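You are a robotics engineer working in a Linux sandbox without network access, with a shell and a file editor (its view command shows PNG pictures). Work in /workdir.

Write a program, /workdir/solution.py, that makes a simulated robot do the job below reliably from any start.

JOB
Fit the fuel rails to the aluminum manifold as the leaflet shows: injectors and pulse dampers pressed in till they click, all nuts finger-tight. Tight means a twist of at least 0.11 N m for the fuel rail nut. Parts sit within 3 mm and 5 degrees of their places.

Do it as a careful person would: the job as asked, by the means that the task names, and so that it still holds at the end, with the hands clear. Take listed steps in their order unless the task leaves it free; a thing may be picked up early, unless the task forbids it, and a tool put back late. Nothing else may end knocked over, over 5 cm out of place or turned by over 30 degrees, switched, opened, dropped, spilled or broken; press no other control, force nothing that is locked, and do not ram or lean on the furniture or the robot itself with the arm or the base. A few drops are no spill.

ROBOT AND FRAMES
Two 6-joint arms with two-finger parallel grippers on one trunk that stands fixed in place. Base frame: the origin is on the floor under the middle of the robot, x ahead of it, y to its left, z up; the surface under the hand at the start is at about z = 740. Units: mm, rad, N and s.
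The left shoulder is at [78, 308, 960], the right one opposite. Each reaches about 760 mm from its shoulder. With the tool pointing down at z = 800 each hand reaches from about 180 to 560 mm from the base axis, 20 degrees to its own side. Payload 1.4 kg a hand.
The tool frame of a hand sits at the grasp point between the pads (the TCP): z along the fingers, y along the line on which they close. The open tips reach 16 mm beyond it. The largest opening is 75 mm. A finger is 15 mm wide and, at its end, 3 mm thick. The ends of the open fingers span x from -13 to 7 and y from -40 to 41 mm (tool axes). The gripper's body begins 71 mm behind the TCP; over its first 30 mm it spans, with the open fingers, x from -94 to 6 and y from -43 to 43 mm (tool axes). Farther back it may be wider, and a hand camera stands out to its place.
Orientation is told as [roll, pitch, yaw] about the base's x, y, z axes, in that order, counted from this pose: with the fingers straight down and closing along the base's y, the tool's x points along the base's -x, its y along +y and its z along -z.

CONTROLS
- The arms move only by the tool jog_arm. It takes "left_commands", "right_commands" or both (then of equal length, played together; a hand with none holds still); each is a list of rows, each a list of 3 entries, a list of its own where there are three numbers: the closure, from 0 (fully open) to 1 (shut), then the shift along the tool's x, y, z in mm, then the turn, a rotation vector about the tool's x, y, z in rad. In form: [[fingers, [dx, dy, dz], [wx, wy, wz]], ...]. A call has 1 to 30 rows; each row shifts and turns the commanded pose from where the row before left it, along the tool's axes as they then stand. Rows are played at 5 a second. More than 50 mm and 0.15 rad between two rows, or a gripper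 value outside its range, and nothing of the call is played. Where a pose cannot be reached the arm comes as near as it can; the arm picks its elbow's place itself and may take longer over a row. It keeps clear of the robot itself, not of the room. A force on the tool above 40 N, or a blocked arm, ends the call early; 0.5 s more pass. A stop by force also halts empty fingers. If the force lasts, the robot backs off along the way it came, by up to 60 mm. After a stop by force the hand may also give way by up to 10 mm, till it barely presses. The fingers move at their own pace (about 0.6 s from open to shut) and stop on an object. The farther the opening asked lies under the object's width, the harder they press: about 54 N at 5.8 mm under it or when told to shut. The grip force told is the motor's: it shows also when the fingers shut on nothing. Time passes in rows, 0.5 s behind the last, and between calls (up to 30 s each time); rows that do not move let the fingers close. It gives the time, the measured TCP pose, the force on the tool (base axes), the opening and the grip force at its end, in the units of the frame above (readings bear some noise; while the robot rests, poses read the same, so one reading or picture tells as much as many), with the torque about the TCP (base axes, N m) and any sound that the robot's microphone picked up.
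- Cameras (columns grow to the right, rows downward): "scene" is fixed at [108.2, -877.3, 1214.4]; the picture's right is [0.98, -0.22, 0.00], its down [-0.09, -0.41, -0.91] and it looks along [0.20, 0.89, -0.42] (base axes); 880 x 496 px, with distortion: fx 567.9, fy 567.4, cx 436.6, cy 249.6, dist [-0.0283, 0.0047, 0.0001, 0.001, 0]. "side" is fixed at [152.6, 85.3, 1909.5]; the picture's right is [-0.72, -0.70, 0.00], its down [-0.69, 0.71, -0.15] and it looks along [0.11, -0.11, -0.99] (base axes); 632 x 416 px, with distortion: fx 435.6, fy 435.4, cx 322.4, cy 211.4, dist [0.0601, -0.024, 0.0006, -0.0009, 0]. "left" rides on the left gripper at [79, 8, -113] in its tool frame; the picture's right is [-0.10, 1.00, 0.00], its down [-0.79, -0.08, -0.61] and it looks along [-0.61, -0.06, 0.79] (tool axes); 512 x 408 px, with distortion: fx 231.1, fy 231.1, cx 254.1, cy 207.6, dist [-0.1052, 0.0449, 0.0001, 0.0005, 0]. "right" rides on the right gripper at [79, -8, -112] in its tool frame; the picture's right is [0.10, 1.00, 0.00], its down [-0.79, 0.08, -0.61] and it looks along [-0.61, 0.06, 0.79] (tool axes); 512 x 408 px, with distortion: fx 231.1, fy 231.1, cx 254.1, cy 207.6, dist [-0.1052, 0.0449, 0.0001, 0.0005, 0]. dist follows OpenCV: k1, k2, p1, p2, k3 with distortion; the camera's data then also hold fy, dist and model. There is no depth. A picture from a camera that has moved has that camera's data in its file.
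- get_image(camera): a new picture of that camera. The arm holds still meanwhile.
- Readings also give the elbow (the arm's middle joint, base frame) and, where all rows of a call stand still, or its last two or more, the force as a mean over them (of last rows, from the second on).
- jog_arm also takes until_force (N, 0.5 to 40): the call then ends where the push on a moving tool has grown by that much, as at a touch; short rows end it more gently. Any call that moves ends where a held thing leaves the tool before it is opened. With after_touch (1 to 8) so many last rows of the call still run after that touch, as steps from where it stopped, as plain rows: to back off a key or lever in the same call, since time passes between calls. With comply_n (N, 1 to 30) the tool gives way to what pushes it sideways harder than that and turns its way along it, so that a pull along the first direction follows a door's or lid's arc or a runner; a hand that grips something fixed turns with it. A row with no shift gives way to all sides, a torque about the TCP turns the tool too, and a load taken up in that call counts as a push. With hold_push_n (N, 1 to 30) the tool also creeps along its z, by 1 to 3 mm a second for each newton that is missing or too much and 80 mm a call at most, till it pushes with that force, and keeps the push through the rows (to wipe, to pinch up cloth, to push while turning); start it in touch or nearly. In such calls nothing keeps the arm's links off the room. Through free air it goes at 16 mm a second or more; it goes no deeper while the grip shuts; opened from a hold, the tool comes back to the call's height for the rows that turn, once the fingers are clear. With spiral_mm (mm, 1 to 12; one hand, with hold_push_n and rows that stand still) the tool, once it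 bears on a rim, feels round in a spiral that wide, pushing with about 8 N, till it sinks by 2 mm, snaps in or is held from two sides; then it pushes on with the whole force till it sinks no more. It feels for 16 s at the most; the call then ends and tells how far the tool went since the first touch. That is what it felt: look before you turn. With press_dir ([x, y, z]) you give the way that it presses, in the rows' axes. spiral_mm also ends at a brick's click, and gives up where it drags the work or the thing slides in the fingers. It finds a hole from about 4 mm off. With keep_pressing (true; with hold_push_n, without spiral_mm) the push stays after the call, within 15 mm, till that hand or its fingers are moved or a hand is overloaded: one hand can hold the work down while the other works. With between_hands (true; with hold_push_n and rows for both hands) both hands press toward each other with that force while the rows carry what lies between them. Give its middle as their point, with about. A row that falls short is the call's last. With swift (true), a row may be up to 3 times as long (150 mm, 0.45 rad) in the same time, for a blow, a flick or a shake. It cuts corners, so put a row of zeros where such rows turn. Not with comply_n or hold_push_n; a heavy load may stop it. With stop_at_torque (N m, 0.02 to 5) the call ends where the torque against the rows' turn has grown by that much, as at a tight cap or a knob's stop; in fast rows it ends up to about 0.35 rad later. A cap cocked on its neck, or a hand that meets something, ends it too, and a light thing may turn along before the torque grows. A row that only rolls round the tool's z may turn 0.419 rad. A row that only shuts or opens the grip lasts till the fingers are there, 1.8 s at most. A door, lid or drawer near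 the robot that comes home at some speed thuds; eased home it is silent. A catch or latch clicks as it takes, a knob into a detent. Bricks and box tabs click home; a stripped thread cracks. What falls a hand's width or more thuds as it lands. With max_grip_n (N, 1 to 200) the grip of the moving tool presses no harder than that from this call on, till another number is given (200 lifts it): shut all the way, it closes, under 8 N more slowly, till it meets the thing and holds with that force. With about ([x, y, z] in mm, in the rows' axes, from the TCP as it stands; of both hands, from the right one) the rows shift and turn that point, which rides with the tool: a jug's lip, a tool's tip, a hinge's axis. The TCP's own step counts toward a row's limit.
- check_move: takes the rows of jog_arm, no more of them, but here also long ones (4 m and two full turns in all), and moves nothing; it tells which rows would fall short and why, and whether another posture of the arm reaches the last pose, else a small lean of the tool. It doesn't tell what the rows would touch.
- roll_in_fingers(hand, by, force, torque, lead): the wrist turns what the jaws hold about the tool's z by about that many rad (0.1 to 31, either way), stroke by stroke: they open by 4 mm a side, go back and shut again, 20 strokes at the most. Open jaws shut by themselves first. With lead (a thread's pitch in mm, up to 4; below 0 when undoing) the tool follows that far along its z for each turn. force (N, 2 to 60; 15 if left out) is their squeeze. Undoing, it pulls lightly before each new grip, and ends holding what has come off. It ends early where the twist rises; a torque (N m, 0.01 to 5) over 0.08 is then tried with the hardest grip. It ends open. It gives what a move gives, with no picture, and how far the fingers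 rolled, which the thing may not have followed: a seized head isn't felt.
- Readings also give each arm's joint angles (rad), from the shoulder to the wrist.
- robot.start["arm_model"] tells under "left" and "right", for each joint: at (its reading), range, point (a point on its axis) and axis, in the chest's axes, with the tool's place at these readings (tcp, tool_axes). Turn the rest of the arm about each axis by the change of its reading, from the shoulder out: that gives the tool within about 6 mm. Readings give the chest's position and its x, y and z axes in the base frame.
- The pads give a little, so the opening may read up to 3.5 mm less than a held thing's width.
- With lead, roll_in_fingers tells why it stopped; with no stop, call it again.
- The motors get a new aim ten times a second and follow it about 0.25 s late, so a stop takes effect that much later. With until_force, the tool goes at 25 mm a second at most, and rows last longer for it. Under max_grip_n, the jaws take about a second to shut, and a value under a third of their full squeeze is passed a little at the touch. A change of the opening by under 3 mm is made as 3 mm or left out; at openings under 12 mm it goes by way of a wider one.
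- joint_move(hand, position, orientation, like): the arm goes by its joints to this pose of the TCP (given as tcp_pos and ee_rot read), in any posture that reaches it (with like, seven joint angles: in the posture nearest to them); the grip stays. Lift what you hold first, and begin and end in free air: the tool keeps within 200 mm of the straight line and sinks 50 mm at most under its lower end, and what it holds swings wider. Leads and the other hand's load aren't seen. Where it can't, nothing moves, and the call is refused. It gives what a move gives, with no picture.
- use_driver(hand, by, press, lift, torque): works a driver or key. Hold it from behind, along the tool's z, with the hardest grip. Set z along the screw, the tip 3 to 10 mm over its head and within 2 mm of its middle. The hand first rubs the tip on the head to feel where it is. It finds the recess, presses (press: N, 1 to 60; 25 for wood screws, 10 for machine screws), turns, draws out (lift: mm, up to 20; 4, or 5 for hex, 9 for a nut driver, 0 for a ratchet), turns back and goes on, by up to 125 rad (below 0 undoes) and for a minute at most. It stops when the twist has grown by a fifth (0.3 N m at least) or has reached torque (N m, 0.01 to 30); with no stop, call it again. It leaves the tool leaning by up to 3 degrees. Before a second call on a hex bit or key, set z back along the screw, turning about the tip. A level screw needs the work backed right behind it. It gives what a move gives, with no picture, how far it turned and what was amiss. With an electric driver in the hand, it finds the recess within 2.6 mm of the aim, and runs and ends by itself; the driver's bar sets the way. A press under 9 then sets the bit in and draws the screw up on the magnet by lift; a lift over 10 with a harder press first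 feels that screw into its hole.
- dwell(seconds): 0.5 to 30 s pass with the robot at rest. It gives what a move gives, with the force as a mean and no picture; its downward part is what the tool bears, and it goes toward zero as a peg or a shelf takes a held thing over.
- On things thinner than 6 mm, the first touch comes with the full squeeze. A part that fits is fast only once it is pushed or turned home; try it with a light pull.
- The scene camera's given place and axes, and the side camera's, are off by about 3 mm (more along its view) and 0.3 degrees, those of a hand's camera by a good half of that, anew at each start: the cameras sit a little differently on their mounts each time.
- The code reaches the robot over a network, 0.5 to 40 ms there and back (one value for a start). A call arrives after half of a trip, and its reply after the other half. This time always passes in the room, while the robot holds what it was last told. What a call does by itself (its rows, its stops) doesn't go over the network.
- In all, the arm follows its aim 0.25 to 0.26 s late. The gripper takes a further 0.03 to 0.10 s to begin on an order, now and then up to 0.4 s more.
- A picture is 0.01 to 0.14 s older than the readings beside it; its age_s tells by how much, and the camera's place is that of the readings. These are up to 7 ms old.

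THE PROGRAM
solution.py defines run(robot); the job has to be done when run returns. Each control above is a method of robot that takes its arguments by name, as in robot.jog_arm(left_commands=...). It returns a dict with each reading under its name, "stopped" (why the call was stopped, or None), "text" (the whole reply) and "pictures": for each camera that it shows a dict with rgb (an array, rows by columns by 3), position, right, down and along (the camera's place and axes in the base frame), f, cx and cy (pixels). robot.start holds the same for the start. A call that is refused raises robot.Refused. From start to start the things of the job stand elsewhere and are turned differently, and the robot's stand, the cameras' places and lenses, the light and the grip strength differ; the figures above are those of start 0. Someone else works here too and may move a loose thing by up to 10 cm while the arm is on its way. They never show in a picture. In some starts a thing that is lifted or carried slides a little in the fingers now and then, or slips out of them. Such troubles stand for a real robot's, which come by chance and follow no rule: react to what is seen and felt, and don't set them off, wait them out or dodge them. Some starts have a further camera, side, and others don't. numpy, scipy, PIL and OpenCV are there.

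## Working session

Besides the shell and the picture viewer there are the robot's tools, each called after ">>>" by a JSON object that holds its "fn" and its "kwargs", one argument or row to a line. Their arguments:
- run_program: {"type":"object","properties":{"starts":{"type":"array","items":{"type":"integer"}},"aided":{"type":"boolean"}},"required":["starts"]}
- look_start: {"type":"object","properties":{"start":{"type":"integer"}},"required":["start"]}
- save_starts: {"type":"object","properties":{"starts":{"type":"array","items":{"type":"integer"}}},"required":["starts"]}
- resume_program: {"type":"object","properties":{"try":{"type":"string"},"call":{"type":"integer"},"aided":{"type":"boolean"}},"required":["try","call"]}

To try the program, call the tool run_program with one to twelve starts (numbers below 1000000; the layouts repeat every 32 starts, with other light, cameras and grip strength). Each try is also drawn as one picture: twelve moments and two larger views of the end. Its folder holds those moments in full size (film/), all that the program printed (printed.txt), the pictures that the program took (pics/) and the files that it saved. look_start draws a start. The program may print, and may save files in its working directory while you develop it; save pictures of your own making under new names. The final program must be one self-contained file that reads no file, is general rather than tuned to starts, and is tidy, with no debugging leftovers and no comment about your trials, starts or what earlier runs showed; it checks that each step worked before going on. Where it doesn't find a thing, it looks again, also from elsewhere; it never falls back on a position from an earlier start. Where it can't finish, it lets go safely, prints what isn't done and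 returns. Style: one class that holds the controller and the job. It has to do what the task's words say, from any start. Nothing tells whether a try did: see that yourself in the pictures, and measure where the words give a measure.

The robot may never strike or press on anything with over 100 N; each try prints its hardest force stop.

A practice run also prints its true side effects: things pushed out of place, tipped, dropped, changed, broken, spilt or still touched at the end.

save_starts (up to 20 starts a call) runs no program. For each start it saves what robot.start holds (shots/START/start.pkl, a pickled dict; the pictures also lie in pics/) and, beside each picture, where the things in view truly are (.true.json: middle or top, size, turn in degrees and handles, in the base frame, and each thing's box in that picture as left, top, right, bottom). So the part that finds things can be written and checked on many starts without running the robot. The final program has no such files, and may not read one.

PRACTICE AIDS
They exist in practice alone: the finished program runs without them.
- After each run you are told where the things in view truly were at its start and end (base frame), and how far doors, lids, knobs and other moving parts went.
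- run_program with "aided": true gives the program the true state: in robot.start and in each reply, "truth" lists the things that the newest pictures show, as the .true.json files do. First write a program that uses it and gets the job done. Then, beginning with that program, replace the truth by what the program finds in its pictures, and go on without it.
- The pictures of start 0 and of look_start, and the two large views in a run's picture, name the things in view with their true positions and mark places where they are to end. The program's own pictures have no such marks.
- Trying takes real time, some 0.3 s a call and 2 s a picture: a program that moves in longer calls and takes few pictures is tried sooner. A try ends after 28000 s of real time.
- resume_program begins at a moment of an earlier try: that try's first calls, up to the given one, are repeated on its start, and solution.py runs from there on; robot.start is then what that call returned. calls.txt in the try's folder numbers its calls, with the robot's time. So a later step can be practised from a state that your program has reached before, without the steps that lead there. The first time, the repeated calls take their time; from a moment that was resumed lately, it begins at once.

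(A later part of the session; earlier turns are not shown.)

```bash
cd /workdir && sed -n 255,318p src/h_hand.py; sed -n 298,338p src/g_job.py
```

```text
                break
        log("   down", difference(self.tool(arm) @ inverse(arm.grasp), place) * [1, 1, 1, 57, 57, 57], arm.force)

    def press(self, arm, place, most):
        """Pushes the held part down, harder and harder till it clicks, and eases off; gives how high it stayed."""
        here, foot, clicks = self.tool(arm), inverse(arm.grasp)[:3, 3], self.clicks
        for low in np.arange(0, most, 8.0):
            self.bear(arm, [here] * 4, np.outer(low + np.array([3, 6, 8, 8]), -Z), foot)
            height = self.offset(arm, place)[2]
            log("   press", low + 8, round(height, 1), difference(self.tool(arm), here) * [1, 1, 1, 57, 57, 57], arm.force)
            if self.clicks > clicks:
                break
        self.bear(arm, [here] * 4, np.outer([0.6 * low, 0.3 * low, 1, 1], -Z), foot)
        return height

    def holds_fast(self, arm):
        """Whether the held part withstands a light pull."""
        here, foot = self.tool(arm), inverse(arm.grasp)[:3, 3]
        self.bear(arm, [here] * 5, np.outer([2, 4, 6, 6, 6], Z), foot)
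        risen = (self.tool(arm) - here)[2, 3]
        self.glide(arm, here, speed=0.15)
        log("   pull", risen)
        return risen < 4.5

    def click_in(self, arm, place):
        """Presses the held injector or damper in till it clicks."""
        clicks = self.clicks
        try:
            self.press(arm, place, 32)
        except Mishap:
            if not arm.held:
                raise
        if self.clicks == clicks and not (self.offset(arm, place)[2] < 3 and self.holds_fast(arm)):
            raise Mishap("the part doesn't click")

    def stand_injector(self, hold):
        """Stands an injector loosely in its bore; gives whether it has clicked in already."""
        clicks = self.clicks
        self.lower(hold, self.hover(hold), 2.0)
        return self.clicks > clicks

    def slip_spacer_on(self, hold):
        """Guides a spacer down its stud; where it binds in the grip, it slides the rest of the way once let go."""
        place = self.hover(hold)
        self.lower(hold, place)
        if self.offset(hold.arm, place)[2] > hold.site.depth - 12:
            raise Mishap("the spacer doesn't go down")
        return True

    def seat_rail(self, hold):
        """Lets a rail down its studs and presses its cups onto the injectors."""
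        arm, place = hold.arm, self.hover(hold)
        self.lower(hold, place)
        for allowed in (-0.5, 1.5, 3.0):
            if self.press(arm, place, 16) < allowed:
                return True
            self.wriggle(arm, self.tool(arm), 9, 4)
            log("      wriggle", self.offset(arm, place), arm.force)
        raise Mishap("the rail doesn't sit on the injectors")

    def start_nut(self, hold):
        """Sets a nut on the tip of its stud and turns it till the thread has caught it."""
        arm, place = hold.arm, self.manifold @ hold.site.anchor.place
        start, width, _ = self.stroke_of(arm, place, arm.grasp, self.scene())

    def look(self, arm):
        """A picture from the hand, placed by what is known of the arm's errors."""
        for _ in range(4):
            view = view_of(self.robot.get_image(camera=arm.name)["pictures"][arm.name])
            drift = view.pose[:3, 3] - (arm.tool @ usual_mount(arm.side))[:3, 3] - arm.bias
            if np.linalg.norm(drift) < 0.7:
                arm.bias += 0.3 * drift
                break
            log("   drift", drift)
            self.play(arm, [arm.command])
        view.arm, view.angles, view.pull = arm, arm.angles, self.pull(arm)
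        view.wood = wood_tint(view)
        view.opening = arm.opening
        self.placed(view)
        view.own = [(shape, inverse(view.pose) @ T) for shape, T in
                    hand_scene(self.tool(arm), arm.opening) + self.shapes_of(self.other(arm))]
        keep(view)
        return view

    def placed(self, view):
        view.pose = true_frames(view.arm, view.angles, view.pull)[6] @ true_mount(view.arm)
        return view

    def viewpoints(self, arm, point, distances, count=400, without=(), lowest=SAFE_HEIGHT):
        """Random clear postures in which the hand's camera has the point in plain sight."""
        draw = self.random.uniform
        T = tool_at((0, 0, 0), heading(point - shoulder(arm.side)) + draw(-1, 1, count), draw(-0.4, 0.9, count),
                    draw(-1.8, 1.8, count))
        T[:, :3, 3] = point - (T[:, :3, :3] @ (arm.mount[:3, 3] + GAZE * draw(*distances, (count, 1)))[..., None])[..., 0]
        angles = readings_for(arm, T)
        able = (slack(arm, angles) > 0.08) & (angles[:, 2] > -0.85) & (T[:, 2, 3] > BENCH + lowest)
        rays = (T[able] @ arm.mount)[:, :3, 3] - point
        angles = angles[able][cast(point, unit(rays), self.scene(without=without))[0] > np.linalg.norm(rays, axis=1)]
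        return angles[self.room(arm, angles, self.scene()) > min(arm.doubt + 10, 29)] if len(angles) else angles

    def fixed_views(self, fresh=True):
        """Pictures from the cameras that stand in the room."""
        pictures = {name: picture for name, picture in self.robot.start["pictures"].items() if name not in SIDES}
        if fresh:
            pictures = {name: self.robot.get_image(camera=name)["pictures"][name] for name in pictures}
```

>>> {"fn": "run_program", "kwargs": {
  "starts": [0,1,2,3,5,6,7,9,10,12,13,27]
}}

```text
start 0: the program ran to its end; ended at 1220 s after 649 calls; force stops 1, the hardest at 40 N; side effects: fr nut is still touched; picture: runs/034_start0/film.png
truly, at the start (base frame, mm): rail spacer middle [225.0, -273.0, 758.0], turned 24.0 degrees; rail spacer middle [182.0, -139.0, 758.0], turned -68.0 degrees; rail spacer middle [273.0, -24.0, 758.0], turned 93.0 degrees; rail spacer middle [511.0, -248.0, 758.0], turned 125.0 degrees; fuel rail middle [210.0, 196.0, 761.0], turned -94.0 degrees; fuel rail middle [230.0, -103.0, 761.0], turned -90.0 degrees; fuel injector middle [480.0, 485.0, 749.0], turned -16.0 degrees; fuel injector middle [571.0, 298.0, 749.0], turned 160.0 degrees; fuel injector middle [303.0, 241.0, 749.0], turned 75.0 degrees; fuel injector middle [385.0, 305.0, 780.0], turned -90.0 degrees; fuel injector middle [278.0, 370.0, 749.0], turned -32.0 degrees; fuel injector middle [370.0, 472.0, 749.0], turned -8.0 degrees; fuel rail nut middle [280.0, -394.0, 745.0], turned -89.0 degrees; fuel rail nut middle [319.0, -246.0, 761.0], turned -76.0 degrees; fuel rail nut middle [314.0, -395.0, 745.0], turned -66.0 degrees; fuel rail nut middle [337.0, -125.0, 745.0], turned -96.0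 degrees
truly, at the end (base frame, mm): rail spacer middle [225.0, -273.0, 758.0], turned 24.0 degrees; rail spacer middle [182.0, -139.0, 758.0], turned -68.0 degrees; rail spacer middle [273.0, -24.0, 758.0], turned 93.0 degrees; rail spacer middle [511.0, -248.0, 758.0], turned 125.0 degrees; fuel rail middle [210.0, 196.0, 761.0], turned -94.0 degrees; fuel rail middle [230.0, -103.0, 761.0], turned -90.0 degrees; fuel injector middle [330.0, 46.0, 790.0], turned -91.0 degrees; fuel injector middle [571.0, 298.0, 749.0], turned 160.0 degrees; fuel injector middle [303.0, 241.0, 749.0], turned 75.0 degrees; fuel injector middle [462.0, -46.0, 790.0], turned -88.0 degrees; fuel injector middle [278.0, 370.0, 749.0], turned -32.0 degrees; fuel injector middle [370.0, 472.0, 749.0], turned -8.0 degrees; fuel rail nut middle [486.0, 5.0, 855.0], turned -84.0 degrees; fuel rail nut middle [333.0, -265.0, 747.0], turned -90.0 degrees; fuel rail nut middle [307.0, 97.0, 855.0], turned -123.0 degrees; fuel rail nut middle [337.0, -129.0, 745.0], turned -125.0 degrees

start 1: the program ran to its end; ended at 902 s after 452 calls; force stops 0; side effects: none; picture: runs/034_start1/film.png
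truly, at the start (base frame, mm): rail spacer middle [370.0, -227.0, 758.0], turned 16.0 degrees; rail spacer middle [566.0, -190.0, 758.0], turned 12.0 degrees; rail spacer middle [256.0, -444.0, 758.0], turned -166.0 degrees; rail spacer middle [572.0, -369.0, 758.0], turned 170.0 degrees; fuel rail middle [197.0, 80.0, 761.0], turned -87.0 degrees; fuel rail middle [206.0, -225.0, 761.0], turned -92.0 degrees; fuel injector middle [563.0, 303.0, 749.0], turned -18.0 degrees; fuel injector middle [308.0, 145.0, 749.0], turned 29.0 degrees; fuel injector middle [422.0, 358.0, 749.0], turned -117.0 degrees; fuel injector middle [519.0, 196.0, 749.0], turned -37.0 degrees; fuel injector middle [227.0, 258.0, 749.0], turned -104.0 degrees; fuel injector middle [292.0, 387.0, 749.0], turned 74.0 degrees; fuel rail nut middle [474.0, -325.0, 761.0], turned 115.0 degrees; fuel rail nut middle [333.0, -324.0, 761.0], turned -77.0 degrees; fuel rail nut middle [431.0, -492.0, 745.0], turned 106.0 degrees; fuel rail nut middle [528.0, -330.0, 745.0], turned -21.0 degrees
truly, at the end (base frame, mm): rail spacer middle [370.0, -227.0, 758.0], turned 16.0 degrees; rail spacer middle [566.0, -190.0, 758.0], turned 12.0 degrees; rail spacer middle [256.0, -444.0, 758.0], turned -166.0 degrees; rail spacer middle [572.0, -369.0, 758.0], turned 170.0 degrees; fuel rail middle [197.0, 80.0, 761.0], turned -87.0 degrees; fuel rail middle [206.0, -225.0, 761.0], turned -92.0 degrees; fuel injector middle [334.0, 35.0, 790.0], turned -93.0 degrees; fuel injector middle [308.0, 145.0, 749.0], turned 29.0 degrees; fuel injector middle [466.0, -55.0, 790.0], turned -93.0 degrees; fuel injector middle [519.0, 196.0, 749.0], turned -37.0 degrees; fuel injector middle [227.0, 258.0,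 749.0], turned -104.0 degrees; fuel injector middle [292.0, 387.0, 749.0], turned 74.0 degrees; fuel rail nut middle [321.0, -79.0, 755.0], turned -5.0 degrees; fuel rail nut middle [333.0, -324.0, 761.0], turned -77.0 degrees; fuel rail nut middle [431.0, -492.0, 745.0], turned 106.0 degrees; fuel rail nut middle [491.0, -5.0, 855.0], turned 156.0 degrees

start 2: the program ran to its end; ended at 789 s after 394 calls; force stops 1, the hardest at 152 N; side effects: none; picture: runs/034_start2/film.png
truly, at the start (base frame, mm): rail spacer middle [397.0, -425.0, 758.0], turned -47.0 degrees; rail spacer middle [539.0, -190.0, 758.0], turned 56.0 degrees; rail spacer middle [527.0, -283.0, 758.0], turned 128.0 degrees; rail spacer middle [340.0, -381.0, 758.0], turned 48.0 degrees; fuel rail middle [233.0, 205.0, 761.0], turned -90.0 degrees; fuel rail middle [229.0, -103.0, 761.0], turned -93.0 degrees; fuel injector middle [654.0, 238.0, 749.0], turned -33.0 degrees; fuel injector middle [562.0, 248.0, 749.0], turned 49.0 degrees; fuel injector middle [221.0, 384.0, 749.0], turned -52.0 degrees; fuel injector middle [339.0, 467.0, 749.0], turned -89.0 degrees; fuel injector middle [513.0, 439.0, 749.0], turned -89.0 degrees; fuel injector middle [342.0, 235.0, 749.0], turned -84.0 degrees; fuel rail nut middle [423.0, -122.0, 745.0], turned 89.0 degrees; fuel rail nut middle [333.0, -224.0, 761.0], turned -77.0 degrees; fuel rail nut middle [505.0, -239.0, 745.0], turned -125.0 degrees; fuel rail nut middle [386.0, -130.0, 745.0], turned 137.0 degrees
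truly, at the end (base frame, mm): rail spacer middle [397.0, -425.0, 758.0], turned -47.0 degrees; rail spacer middle [569.0, -237.0, 758.0], turned -3.0 degrees; rail spacer middle [527.0, -283.0, 758.0], turned 128.0 degrees; rail spacer middle [335.0, -398.0, 758.0], turned 46.0 degrees; fuel rail middle [233.0, 205.0, 761.0], turned -90.0 degrees; fuel rail middle [229.0, -103.0, 761.0], turned -93.0 degrees; fuel injector middle [654.0, 238.0, 749.0], turned -33.0 degrees; fuel injector middle [562.0, 248.0, 749.0], turned 49.0 degrees; fuel injector middle [221.0, 384.0, 749.0], turned -52.0 degrees; fuel injector middle [461.0, -38.0, 790.0], turned -13.0 degrees; fuel injector middle [612.0, -201.0, 790.0], turned -14.0 degrees; fuel injector middle [342.0, 235.0, 749.0], turned -84.0 degrees; fuel rail nut middle [538.0, -250.0, 745.0], turned -148.0 degrees; fuel rail nut middle [592.0, -38.0, 855.0], turned 116.0 degrees; fuel rail nut middle [470.0, -198.0, 854.0], turned -105.0 degrees; fuel rail nut middle [381.0, -183.0, 745.0], turned 74.0 degrees

start 3: the program ran to its end; ended at 817 s after 437 calls; force stops 0; side effects: none; picture: runs/034_start3/film.png
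truly, at the start (base frame, mm): rail spacer middle [439.0, -451.0, 758.0], turned 118.0 degrees; rail spacer middle [571.0, -319.0, 758.0], turned 93.0 degrees; rail spacer middle [508.0, -299.0, 758.0], turned 141.0 degrees; rail spacer middle [250.0, -318.0, 758.0], turned 7.0 degrees; fuel rail middle [204.0, 352.0, 761.0], turned -92.0 degrees; fuel rail middle [226.0, -128.0, 761.0], turned -80.0 degrees; fuel injector middle [283.0, 380.0, 749.0], turned -129.0 degrees; fuel injector middle [491.0, 394.0, 749.0], turned -140.0 degrees; fuel injector middle [595.0, 253.0, 749.0], turned -170.0 degrees; fuel injector middle [592.0, 47.0, 749.0], turned 33.0 degrees; fuel injector middle [384.0, 397.0, 749.0], turned -123.0 degrees; fuel injector middle [224.0, 130.0, 749.0], turned -49.0 degrees; fuel rail nut middle [405.0, -414.0, 747.0], turned -89.0 degrees; fuel rail nut middle [333.0, -274.0, 761.0], turned -77.0 degrees; fuel rail nut middle [524.0, -415.0, 745.0], turned 171.0 degrees; fuel rail nut middle [475.0, -449.0, 745.0], turned 30.0 degrees
truly, at the end (base frame, mm): rail spacer middle [439.0, -451.0, 758.0], turned 118.0 degrees; rail spacer middle [571.0, -319.0, 758.0], turned 93.0 degrees; rail spacer middle [508.0, -299.0, 758.0], turned 141.0 degrees; rail spacer middle [250.0, -318.0, 758.0], turned 7.0 degrees; fuel rail middle [204.0, 352.0, 761.0], turned -92.0 degrees; fuel rail middle [226.0, -128.0, 761.0], turned -80.0 degrees; fuel injector middle [467.0, -96.0, 790.0], turned -88.0 degrees; fuel injector middle [491.0, 394.0, 749.0], turned -140.0 degrees; fuel injector middle [595.0, 253.0, 749.0], turned -170.0 degrees; fuel injector middle [592.0, 47.0, 749.0], turned 33.0 degrees; fuel injector middle [335.0, -5.0,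 790.0], turned -90.0 degrees; fuel injector middle [224.0, 130.0, 749.0], turned -49.0 degrees; fuel rail nut middle [311.0, -44.0, 855.0], turned -90.0 degrees; fuel rail nut middle [333.0, -274.0, 761.0], turned -77.0 degrees; fuel rail nut middle [524.0, -415.0, 745.0], turned 171.0 degrees; fuel rail nut middle [491.0, 45.0, 855.0], turned 131.0 degrees

start 5: the program ran to its end; ended at 709 s after 363 calls; force stops 0; side effects: none; picture: runs/034_start5/film.png
truly, at the start (base frame, mm): rail spacer middle [689.0, -125.0, 758.0], turned 161.0 degrees; rail spacer middle [431.0, -86.0, 758.0], turned 138.0 degrees; rail spacer middle [581.0, -155.0, 758.0], turned 91.0 degrees; rail spacer middle [469.0, -346.0, 758.0], turned 152.0 degrees; fuel rail middle [280.0, 247.0, 761.0], turned -90.0 degrees; fuel rail middle [267.0, -61.0, 761.0], turned -87.0 degrees; fuel injector middle [222.0, 188.0, 749.0], turned 166.0 degrees; fuel injector middle [267.0, 512.0, 749.0], turned 69.0 degrees; fuel injector middle [308.0, 420.0, 749.0], turned -52.0 degrees; fuel injector middle [603.0, 326.0, 749.0], turned -49.0 degrees; fuel injector middle [596.0, 455.0, 749.0], turned -97.0 degrees; fuel injector middle [316.0, 332.0, 749.0], turned 159.0 degrees; fuel rail nut middle [570.0, -284.0, 745.0], turned -103.0 degrees; fuel rail nut middle [383.0, -174.0, 761.0], turned -77.0 degrees; fuel rail nut middle [458.0, -229.0, 761.0], turned -91.0 degrees; fuel rail nut middle [402.0, -343.0, 745.0], turned -46.0 degrees
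truly, at the end (base frame, mm): rail spacer middle [689.0, -125.0, 758.0], turned 161.0 degrees; rail spacer middle [431.0, -86.0, 758.0], turned 138.0 degrees; rail spacer middle [581.0, -155.0, 758.0], turned 91.0 degrees; rail spacer middle [469.0, -346.0, 758.0], turned 152.0 degrees; fuel rail middle [280.0, 247.0, 761.0], turned -90.0 degrees; fuel rail middle [267.0, -61.0, 761.0], turned -87.0 degrees; fuel injector middle [222.0, 188.0, 749.0], turned 166.0 degrees; fuel injector middle [267.0, 512.0, 749.0], turned 69.0 degrees; fuel injector middle [385.0, 4.0, 790.0], turned -89.0 degrees; fuel injector middle [603.0, 326.0, 749.0], turned -49.0 degrees; fuel injector middle [516.0, 184.0, 790.0], turned -92.0 degrees; fuel injector middle [316.0, 332.0, 749.0], turned 159.0 degrees; fuel rail nut middle [570.0, -284.0, 745.0], turned -103.0 degrees; fuel rail nut middle [540.0, 145.0, 855.0], turned -19.0 degrees; fuel rail nut middle [361.0, 55.0, 855.0], turned 21.0 degrees; fuel rail nut middle [402.0, -343.0, 745.0], turned -46.0 degrees

start 6: the program ran to its end; ended at 976 s after 509 calls; force stops 0; side effects: none; picture: runs/034_start6/film.png
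truly, at the start (base frame, mm): rail spacer middle [550.0, -332.0, 758.0], turned 0.0 degrees; rail spacer middle [517.0, -439.0, 758.0], turned -95.0 degrees; rail spacer middle [219.0, -442.0, 758.0], turned 4.0 degrees; rail spacer middle [185.0, -225.0, 758.0], turned 33.0 degrees; fuel rail middle [223.0, 135.0, 761.0], turned -90.0 degrees; fuel rail middle [239.0, -160.0, 761.0], turned -88.0 degrees; fuel injector middle [339.0, 431.0, 749.0], turned -104.0 degrees; fuel injector middle [292.0, 175.0, 749.0], turned -15.0 degrees; fuel injector middle [508.0, 412.0, 749.0], turned -152.0 degrees; fuel injector middle [667.0, 228.0, 749.0], turned -48.0 degrees; fuel injector middle [555.0, 266.0, 749.0], turned -47.0 degrees; fuel injector middle [220.0, 334.0, 749.0], turned -174.0 degrees; fuel rail nut middle [237.0, -335.0, 745.0], turned -133.0 degrees; fuel rail nut middle [333.0, -274.0, 761.0], turned -77.0 degrees; fuel rail nut middle [442.0, -344.0, 761.0], turned 108.0 degrees; fuel rail nut middle [431.0, -205.0, 761.0], turned -130.0 degrees
truly, at the end (base frame, mm): rail spacer middle [550.0, -332.0, 758.0], turned 0.0 degrees; rail spacer middle [517.0, -439.0, 758.0], turned -95.0 degrees; rail spacer middle [219.0, -442.0, 758.0], turned 4.0 degrees; rail spacer middle [185.0, -225.0, 758.0], turned 33.0 degrees; fuel rail middle [223.0, 135.0, 761.0], turned -90.0 degrees; fuel rail middle [239.0, -160.0, 761.0], turned -88.0 degrees; fuel injector middle [463.0, -98.0, 790.0], turned -92.0 degrees; fuel injector middle [292.0, 175.0, 749.0], turned -15.0 degrees; fuel injector middle [332.0, -7.0, 790.0], turned -94.0 degrees; fuel injector middle [667.0, 228.0, 749.0], turned -48.0 degrees; fuel injector middle [555.0, 266.0,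 749.0], turned -47.0 degrees; fuel injector middle [220.0, 334.0, 749.0], turned -174.0 degrees; fuel rail nut middle [237.0, -335.0, 745.0], turned -133.0 degrees; fuel rail nut middle [488.0, -48.0, 854.0], turned -175.0 degrees; fuel rail nut middle [309.0, 44.0, 855.0], turned -103.0 degrees; fuel rail nut middle [431.0, -205.0, 761.0], turned -130.0 degrees

start 7: the program ran to its end; ended at 842 s after 407 calls; force stops 0; side effects: none; picture: runs/034_start7/film.png
truly, at the start (base frame, mm): rail spacer middle [420.0, -170.0, 758.0], turned -45.0 degrees; rail spacer middle [251.0, -430.0, 758.0], turned -85.0 degrees; rail spacer middle [222.0, -363.0, 758.0], turned 44.0 degrees; rail spacer middle [531.0, -245.0, 758.0], turned 107.0 degrees; fuel rail middle [207.0, 185.0, 761.0], turned -85.0 degrees; fuel rail middle [214.0, -147.0, 761.0], turned -81.0 degrees; fuel injector middle [570.0, 300.0, 749.0], turned -131.0 degrees; fuel injector middle [470.0, 417.0, 749.0], turned 132.0 degrees; fuel injector middle [475.0, 210.0, 749.0], turned 96.0 degrees; fuel injector middle [380.0, 187.0, 749.0], turned 34.0 degrees; fuel injector middle [578.0, 160.0, 749.0], turned -82.0 degrees; fuel injector middle [266.0, 325.0, 749.0], turned 174.0 degrees; fuel rail nut middle [362.0, -189.0, 745.0], turned 149.0 degrees; fuel rail nut middle [333.0, -274.0, 761.0], turned -77.0 degrees; fuel rail nut middle [414.0, -452.0, 745.0], turned -169.0 degrees; fuel rail nut middle [230.0, -308.0, 745.0], turned 51.0 degrees
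truly, at the end (base frame, mm): rail spacer middle [420.0, -170.0, 758.0], turned -45.0 degrees; rail spacer middle [251.0, -430.0, 758.0], turned -85.0 degrees; rail spacer middle [222.0, -363.0, 758.0], turned 44.0 degrees; rail spacer middle [531.0, -245.0, 758.0], turned 107.0 degrees; fuel rail middle [207.0, 185.0, 761.0], turned -85.0 degrees; fuel rail middle [214.0, -147.0, 761.0], turned -81.0 degrees; fuel injector middle [468.0, -5.0, 790.0], turned -92.0 degrees; fuel injector middle [470.0, 417.0, 749.0], turned 132.0 degrees; fuel injector middle [475.0, 210.0, 749.0], turned 96.0 degrees; fuel injector middle [380.0, 187.0, 749.0], turned 34.0 degrees; fuel injector middle [578.0, 160.0, 749.0], turned -82.0 degrees; fuel injector middle [336.0, 85.0, 790.0], turned -93.0 degrees; fuel rail nut middle [362.0, -189.0, 745.0], turned 149.0 degrees; fuel rail nut middle [492.0, 45.0, 855.0], turned -25.0 degrees; fuel rail nut middle [415.0, -452.0, 745.0], turned -177.0 degrees; fuel rail nut middle [312.0, -44.0, 855.0], turned 110.0 degrees

start 9: the program ran to its end; ended at 1211 s after 631 calls; force stops 0; side effects: none; picture: runs/034_start9/film.png
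truly, at the start (base frame, mm): rail spacer middle [440.0, -119.0, 758.0], turned -156.0 degrees; rail spacer middle [690.0, -328.0, 758.0], turned 166.0 degrees; rail spacer middle [360.0, -246.0, 758.0], turned 18.0 degrees; rail spacer middle [411.0, -434.0, 758.0], turned -158.0 degrees; fuel rail middle [383.0, 210.0, 761.0], turned -84.0 degrees; fuel rail middle [368.0, -73.0, 761.0], turned 95.0 degrees; fuel injector middle [633.0, 239.0, 749.0], turned 86.0 degrees; fuel injector middle [394.0, 400.0, 749.0], turned -63.0 degrees; fuel injector middle [704.0, 454.0, 749.0], turned 44.0 degrees; fuel injector middle [477.0, 474.0, 749.0], turned -148.0 degrees; fuel injector middle [662.0, 307.0, 749.0], turned -164.0 degrees; fuel injector middle [590.0, 502.0, 749.0], turned -66.0 degrees; fuel rail nut middle [449.0, -154.0, 761.0], turned -10.0 degrees; fuel rail nut middle [483.0, -224.0, 761.0], turned -77.0 degrees; fuel rail nut middle [445.0, -192.0, 761.0], turned -70.0 degrees; fuel rail nut middle [683.0, -162.0, 745.0], turned -124.0 degrees
truly, at the end (base frame, mm): rail spacer middle [440.0, -119.0, 758.0], turned -156.0 degrees; rail spacer middle [690.0, -328.0, 758.0], turned 166.0 degrees; rail spacer middle [360.0, -246.0, 758.0], turned 18.0 degrees; rail spacer middle [411.0, -434.0, 758.0], turned -158.0 degrees; fuel rail middle [383.0, 210.0, 761.0], turned -84.0 degrees; fuel rail middle [368.0, -73.0, 761.0], turned 95.0 degrees; fuel injector middle [633.0, 239.0, 749.0], turned 86.0 degrees; fuel injector middle [394.0, 400.0, 749.0], turned -63.0 degrees; fuel injector middle [704.0, 454.0, 749.0], turned 44.0 degrees; fuel injector middle [616.0, -45.0, 790.0], turned -92.0 degrees; fuel injector middle [662.0, 307.0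, 749.0], turned -164.0 degrees; fuel injector middle [483.0, 42.0, 790.0], turned -87.0 degrees; fuel rail nut middle [638.0, 96.0, 853.0], turned -148.0 degrees; fuel rail nut middle [459.0, 3.0, 855.0], turned 36.0 degrees; fuel rail nut middle [629.0, 75.0, 755.0], turned 37.0 degrees; fuel rail nut middle [683.0, -162.0, 745.0], turned -124.0 degrees

start 10: the program ran to its end; ended at 649 s after 337 calls; force stops 0; side effects: none; picture: runs/034_start10/film.png
truly, at the start (base frame, mm): rail spacer middle [547.0, -229.0, 758.0], turned -10.0 degrees; rail spacer middle [337.0, -279.0, 758.0], turned 175.0 degrees; rail spacer middle [526.0, -348.0, 747.0], turned -113.0 degrees; rail spacer middle [248.0, -417.0, 758.0], turned -109.0 degrees; fuel rail middle [220.0, 55.0, 761.0], turned 85.0 degrees; fuel rail middle [230.0, -261.0, 761.0], turned -88.0 degrees; fuel injector middle [382.0, 298.0, 749.0], turned -148.0 degrees; fuel injector middle [512.0, 335.0, 749.0], turned 11.0 degrees; fuel injector middle [551.0, 111.0, 749.0], turned -23.0 degrees; fuel injector middle [309.0, 100.0, 749.0], turned 80.0 degrees; fuel injector middle [210.0, 263.0, 749.0], turned -8.0 degrees; fuel injector middle [635.0, 156.0, 749.0], turned 21.0 degrees; fuel rail nut middle [506.0, -399.0, 745.0], turned -132.0 degrees; fuel rail nut middle [347.0, -379.0, 761.0], turned -76.0 degrees; fuel rail nut middle [428.0, -363.0, 761.0], turned 17.0 degrees; fuel rail nut middle [308.0, -476.0, 761.0], turned -170.0 degrees
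truly, at the end (base frame, mm): rail spacer middle [547.0, -229.0, 758.0], turned -10.0 degrees; rail spacer middle [337.0, -279.0, 758.0], turned 175.0 degrees; rail spacer middle [526.0, -348.0, 747.0], turned -113.0 degrees; rail spacer middle [248.0, -417.0, 758.0], turned -109.0 degrees; fuel rail middle [220.0, 55.0, 761.0], turned 85.0 degrees; fuel rail middle [230.0, -261.0, 761.0], turned -88.0 degrees; fuel injector middle [467.0, -108.0, 790.0], turned -92.0 degrees; fuel injector middle [336.0, -18.0, 790.0], turned -87.0 degrees; fuel injector middle [551.0, 111.0, 749.0], turned -23.0 degrees; fuel injector middle [309.0, 100.0, 749.0], turned 80.0 degrees; fuel injector middle [210.0, 263.0, 749.0], turned -8.0 degrees; fuel injector middle [635.0, 156.0, 749.0], turned 21.0 degrees; fuel rail nut middle [506.0, -399.0, 745.0], turned -132.0 degrees; fuel rail nut middle [347.0, -379.0, 761.0], turned -76.0 degrees; fuel rail nut middle [311.0, -57.0, 855.0], turned -176.0 degrees; fuel rail nut middle [491.0, -147.0, 855.0], turned -70.0 degrees

start 12: the program ran to its end; ended at 895 s after 466 calls; force stops 0; side effects: none; picture: runs/034_start12/film.png
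truly, at the start (base frame, mm): rail spacer middle [555.0, -292.0, 758.0], turned -3.0 degrees; rail spacer middle [264.0, -363.0, 758.0], turned -156.0 degrees; rail spacer middle [277.0, -323.0, 758.0], turned 109.0 degrees; rail spacer middle [564.0, -372.0, 758.0], turned -128.0 degrees; fuel rail middle [260.0, 162.0, 761.0], turned -88.0 degrees; fuel rail middle [280.0, -153.0, 761.0], turned -90.0 degrees; fuel injector middle [311.0, 354.0, 749.0], turned 16.0 degrees; fuel injector middle [419.0, 190.0, 749.0], turned 107.0 degrees; fuel injector middle [443.0, 387.0, 749.0], turned -98.0 degrees; fuel injector middle [337.0, 211.0, 749.0], turned -8.0 degrees; fuel injector middle [607.0, 182.0, 749.0], turned -74.0 degrees; fuel injector middle [567.0, 278.0, 749.0], turned 170.0 degrees; fuel rail nut middle [425.0, -170.0, 745.0], turned -137.0 degrees; fuel rail nut middle [377.0, -271.0, 761.0], turned -77.0 degrees; fuel rail nut middle [339.0, -306.0, 761.0], turned 126.0 degrees; fuel rail nut middle [235.0, -252.0, 745.0], turned 178.0 degrees
truly, at the end (base frame, mm): rail spacer middle [555.0, -292.0, 758.0], turned -3.0 degrees; rail spacer middle [264.0, -363.0, 758.0], turned -156.0 degrees; rail spacer middle [277.0, -323.0, 758.0], turned 109.0 degrees; rail spacer middle [564.0, -372.0, 758.0], turned -128.0 degrees; fuel rail middle [260.0, 162.0, 761.0], turned -88.0 degrees; fuel rail middle [280.0, -153.0, 761.0], turned -90.0 degrees; fuel injector middle [383.0, -7.0, 790.0], turned -94.0 degrees; fuel injector middle [419.0, 190.0, 749.0], turned 107.0 degrees; fuel injector middle [514.0, -99.0, 790.0], turned -92.0 degrees; fuel injector middle [337.0, 211.0, 749.0], turned -8.0 degrees; fuel injector middle [607.0, 182.0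, 749.0], turned -74.0 degrees; fuel injector middle [567.0, 278.0, 749.0], turned 170.0 degrees; fuel rail nut middle [403.0, 27.0, 755.0], turned -161.0 degrees; fuel rail nut middle [377.0, -271.0, 761.0], turned -77.0 degrees; fuel rail nut middle [539.0, -48.0, 855.0], turned 92.0 degrees; fuel rail nut middle [235.0, -252.0, 745.0], turned 178.0 degrees

start 13: the program ran to its end; ended at 1031 s after 502 calls; force stops 0; side effects: none; picture: runs/034_start13/film.png
truly, at the start (base frame, mm): rail spacer middle [271.0, -404.0, 758.0], turned -122.0 degrees; rail spacer middle [252.0, -227.0, 758.0], turned 139.0 degrees; rail spacer middle [423.0, -240.0, 760.0], turned 54.0 degrees; rail spacer middle [537.0, -117.0, 758.0], turned 151.0 degrees; fuel rail middle [219.0, 253.0, 761.0], turned -87.0 degrees; fuel rail middle [214.0, -69.0, 761.0], turned -90.0 degrees; fuel injector middle [525.0, 353.0, 749.0], turned 162.0 degrees; fuel injector middle [421.0, 251.0, 749.0], turned 63.0 degrees; fuel injector middle [297.0, 257.0, 749.0], turned 29.0 degrees; fuel injector middle [417.0, 476.0, 749.0], turned 90.0 degrees; fuel injector middle [571.0, 53.0, 749.0], turned 105.0 degrees; fuel injector middle [595.0, 244.0, 749.0], turned 97.0 degrees; fuel rail nut middle [371.0, -211.0, 761.0], turned -95.0 degrees; fuel rail nut middle [333.0, -224.0, 761.0], turned -77.0 degrees; fuel rail nut middle [336.0, -310.0, 761.0], turned 57.0 degrees; fuel rail nut middle [507.0, -291.0, 745.0], turned 119.0 degrees
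truly, at the end (base frame, mm): rail spacer middle [271.0, -404.0, 758.0], turned -122.0 degrees; rail spacer middle [252.0, -227.0, 758.0], turned 139.0 degrees; rail spacer middle [423.0, -240.0, 760.0], turned 54.0 degrees; rail spacer middle [537.0, -117.0, 758.0], turned 151.0 degrees; fuel rail middle [219.0, 253.0, 761.0], turned -87.0 degrees; fuel rail middle [214.0, -69.0, 761.0], turned -90.0 degrees; fuel injector middle [525.0, 353.0, 749.0], turned 162.0 degrees; fuel injector middle [413.0, 258.0, 749.0], turned 82.0 degrees; fuel injector middle [334.0, 134.0, 790.0], turned -89.0 degrees; fuel injector middle [466.0, 44.0, 790.0], turned -92.0 degrees; fuel injector middle [571.0, 53.0, 749.0], turned 105.0 degrees; fuel injector middle [595.0, 244.0, 749.0], turned 97.0 degrees; fuel rail nut middle [287.0, 35.0, 745.0], turned 27.0 degrees; fuel rail nut middle [490.0, 95.0, 855.0], turned -24.0 degrees; fuel rail nut middle [336.0, -310.0, 761.0], turned 57.0 degrees; fuel rail nut middle [507.0, -291.0, 745.0], turned 119.0 degrees

start 27: the program ran to its end; ended at 1263 s after 674 calls; force stops 0; side effects: fr nut is still touched; picture: runs/034_start27/film.png
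truly, at the start (base frame, mm): rail spacer middle [242.0, -311.0, 758.0], turned 113.0 degrees; rail spacer middle [353.0, -436.0, 758.0], turned -96.0 degrees; rail spacer middle [437.0, -486.0, 758.0], turned 18.0 degrees; rail spacer middle [634.0, -266.0, 758.0], turned -162.0 degrees; fuel rail middle [258.0, 274.0, 761.0], turned 106.0 degrees; fuel rail middle [249.0, -105.0, 761.0], turned -91.0 degrees; fuel injector middle [552.0, 363.0, 749.0], turned -167.0 degrees; fuel injector middle [604.0, 32.0, 749.0], turned 9.0 degrees; fuel injector middle [416.0, 192.0, 749.0], turned 40.0 degrees; fuel injector middle [369.0, 268.0, 780.0], turned -66.0 degrees; fuel injector middle [562.0, 281.0, 749.0], turned 44.0 degrees; fuel injector middle [588.0, 201.0, 749.0], turned 37.0 degrees; fuel rail nut middle [593.0, -388.0, 745.0], turned -173.0 degrees; fuel rail nut middle [384.0, -261.0, 761.0], turned -79.0 degrees; fuel rail nut middle [537.0, -262.0, 748.0], turned -91.0 degrees; fuel rail nut middle [484.0, -208.0, 761.0], turned 156.0 degrees
truly, at the end (base frame, mm): rail spacer middle [242.0, -311.0, 758.0], turned 113.0 degrees; rail spacer middle [353.0, -436.0, 758.0], turned -96.0 degrees; rail spacer middle [437.0, -486.0, 758.0], turned 18.0 degrees; rail spacer middle [634.0, -266.0, 758.0], turned -162.0 degrees; fuel rail middle [258.0, 274.0, 761.0], turned 106.0 degrees; fuel rail middle [249.0, -105.0, 761.0], turned -91.0 degrees; fuel injector middle [385.0, -4.0, 790.0], turned -93.0 degrees; fuel injector middle [604.0, 32.0, 749.0], turned 9.0 degrees; fuel injector middle [416.0, 192.0, 749.0], turned 40.0 degrees; fuel injector middle [517.0, -94.0, 790.0], turned -87.0 degrees; fuel injector middle [562.0, 281.0, 749.0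], turned 44.0 degrees; fuel injector middle [588.0, 201.0, 749.0], turned 37.0 degrees; fuel rail nut middle [361.0, -43.0, 854.0], turned -27.0 degrees; fuel rail nut middle [383.0, -261.0, 761.0], turned -79.0 degrees; fuel rail nut middle [357.0, -49.0, 865.0], turned 131.0 degrees; fuel rail nut middle [541.0, 46.0, 855.0], turned -173.0 degrees
```

```bash
cd /workdir && for s in 0 1 2 3 5 6 7 9 10 12 13 27; do echo "== $s"; grep -E "END|MISHAP|WATCHDOG|Traceback" runs/034_start$s/out.txt | cut -c1-150; done
```

```text
== 0
 616 #312 MISHAP deliver the nut doesn't catch on its stud
 817 #415 MISHAP fetch stopped in row 1 (left hand): the force on the tool passed its limit at 40 N (the readings are from after the stop); the comman
 834 #421 MISHAP fetch the part isn't where it was
1058 #551 MISHAP deliver the nut doesn't catch on its stud
WATCHDOG
== 1
 634 #316 MISHAP deliver the nut doesn't catch on its stud
 902 #452 END 1087 s real 58 s cpu
== 2
 207 #94 MISHAP fetch the part isn't where it was
 651 #327 MISHAP deliver out of reach
 666 #337 MISHAP deliver out of reach
 680 #347 MISHAP deliver out of reach
 704 #355 MISHAP deliver stopped in row 1 (right hand): the force on the tool passed its limit at 152 N (the readings are from after the stop); the co
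 711 #357 MISHAP fetch the part isn't where it was
 778 #388 MISHAP fetch the fingers didn't meet the part as they should
 788 #394 MISHAP fetch the part isn't where it was
WATCHDOG
== 3
 192 #88 MISHAP go out of reach
 604 #317 MISHAP deliver the nut doesn't catch on its stud
 756 #410 MISHAP fetch the part isn't where it was
 808 #435 MISHAP deliver out of reach
 816 #437 END 954 s real 48 s cpu
== 5
 709 #363 END 844 s real 58 s cpu
== 6
 230 #111 MISHAP deliver stopped in row 1 (left hand): the held thing left the tool; the commanded pose is now the measured one
 468 #250 MISHAP press_injector the fingers didn't meet the part as they should
 786 #409 MISHAP fetch no part is within reach
 976 #509 END 1121 s real 69 s cpu
== 7
 490 #229 MISHAP deliver out of reach
 490 #229 MISHAP <lambda> out of reach
 554 #262 MISHAP deliver out of reach
 554 #262 MISHAP <lambda> out of reach
 556 #264 MISHAP deliver the place for the part has moved
 596 #285 MISHAP deliver the place for the part has moved
 842 #407 END 1037 s real 67 s cpu
== 9
 575 #293 MISHAP deliver stopped in row 13 (left hand): the held thing left the tool; the commanded pose is now the measured one
 846 #437 MISHAP deliver the nut doesn't catch on its stud
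1211 #631 END 1471 s real 45 s cpu
== 10
 649 #337 END 805 s real 58 s cpu
== 12
 252 #116 MISHAP fetch the fingers didn't meet the part as they should
 896 #466 END 1117 s real 70 s cpu
== 13
 218 #98 MISHAP fetch the fingers didn't meet the part as they should
 288 #129 MISHAP deliver the place for the part has moved
 310 #140 MISHAP fetch the part isn't where it was
 524 #251 MISHAP fetch the fingers didn't meet the part as they should
 757 #364 MISHAP deliver the nut doesn't catch on its stud
1031 #502 END 1179 s real 73 s cpu
== 27
 580 #302 MISHAP deliver the nut doesn't catch on its stud
 759 #408 MISHAP deliver the nut doesn't catch on its stud
1044 #559 MISHAP deliver stopped in row 2 (right hand): the held thing left the tool; the commanded pose is now the measured one
WATCHDOG
```

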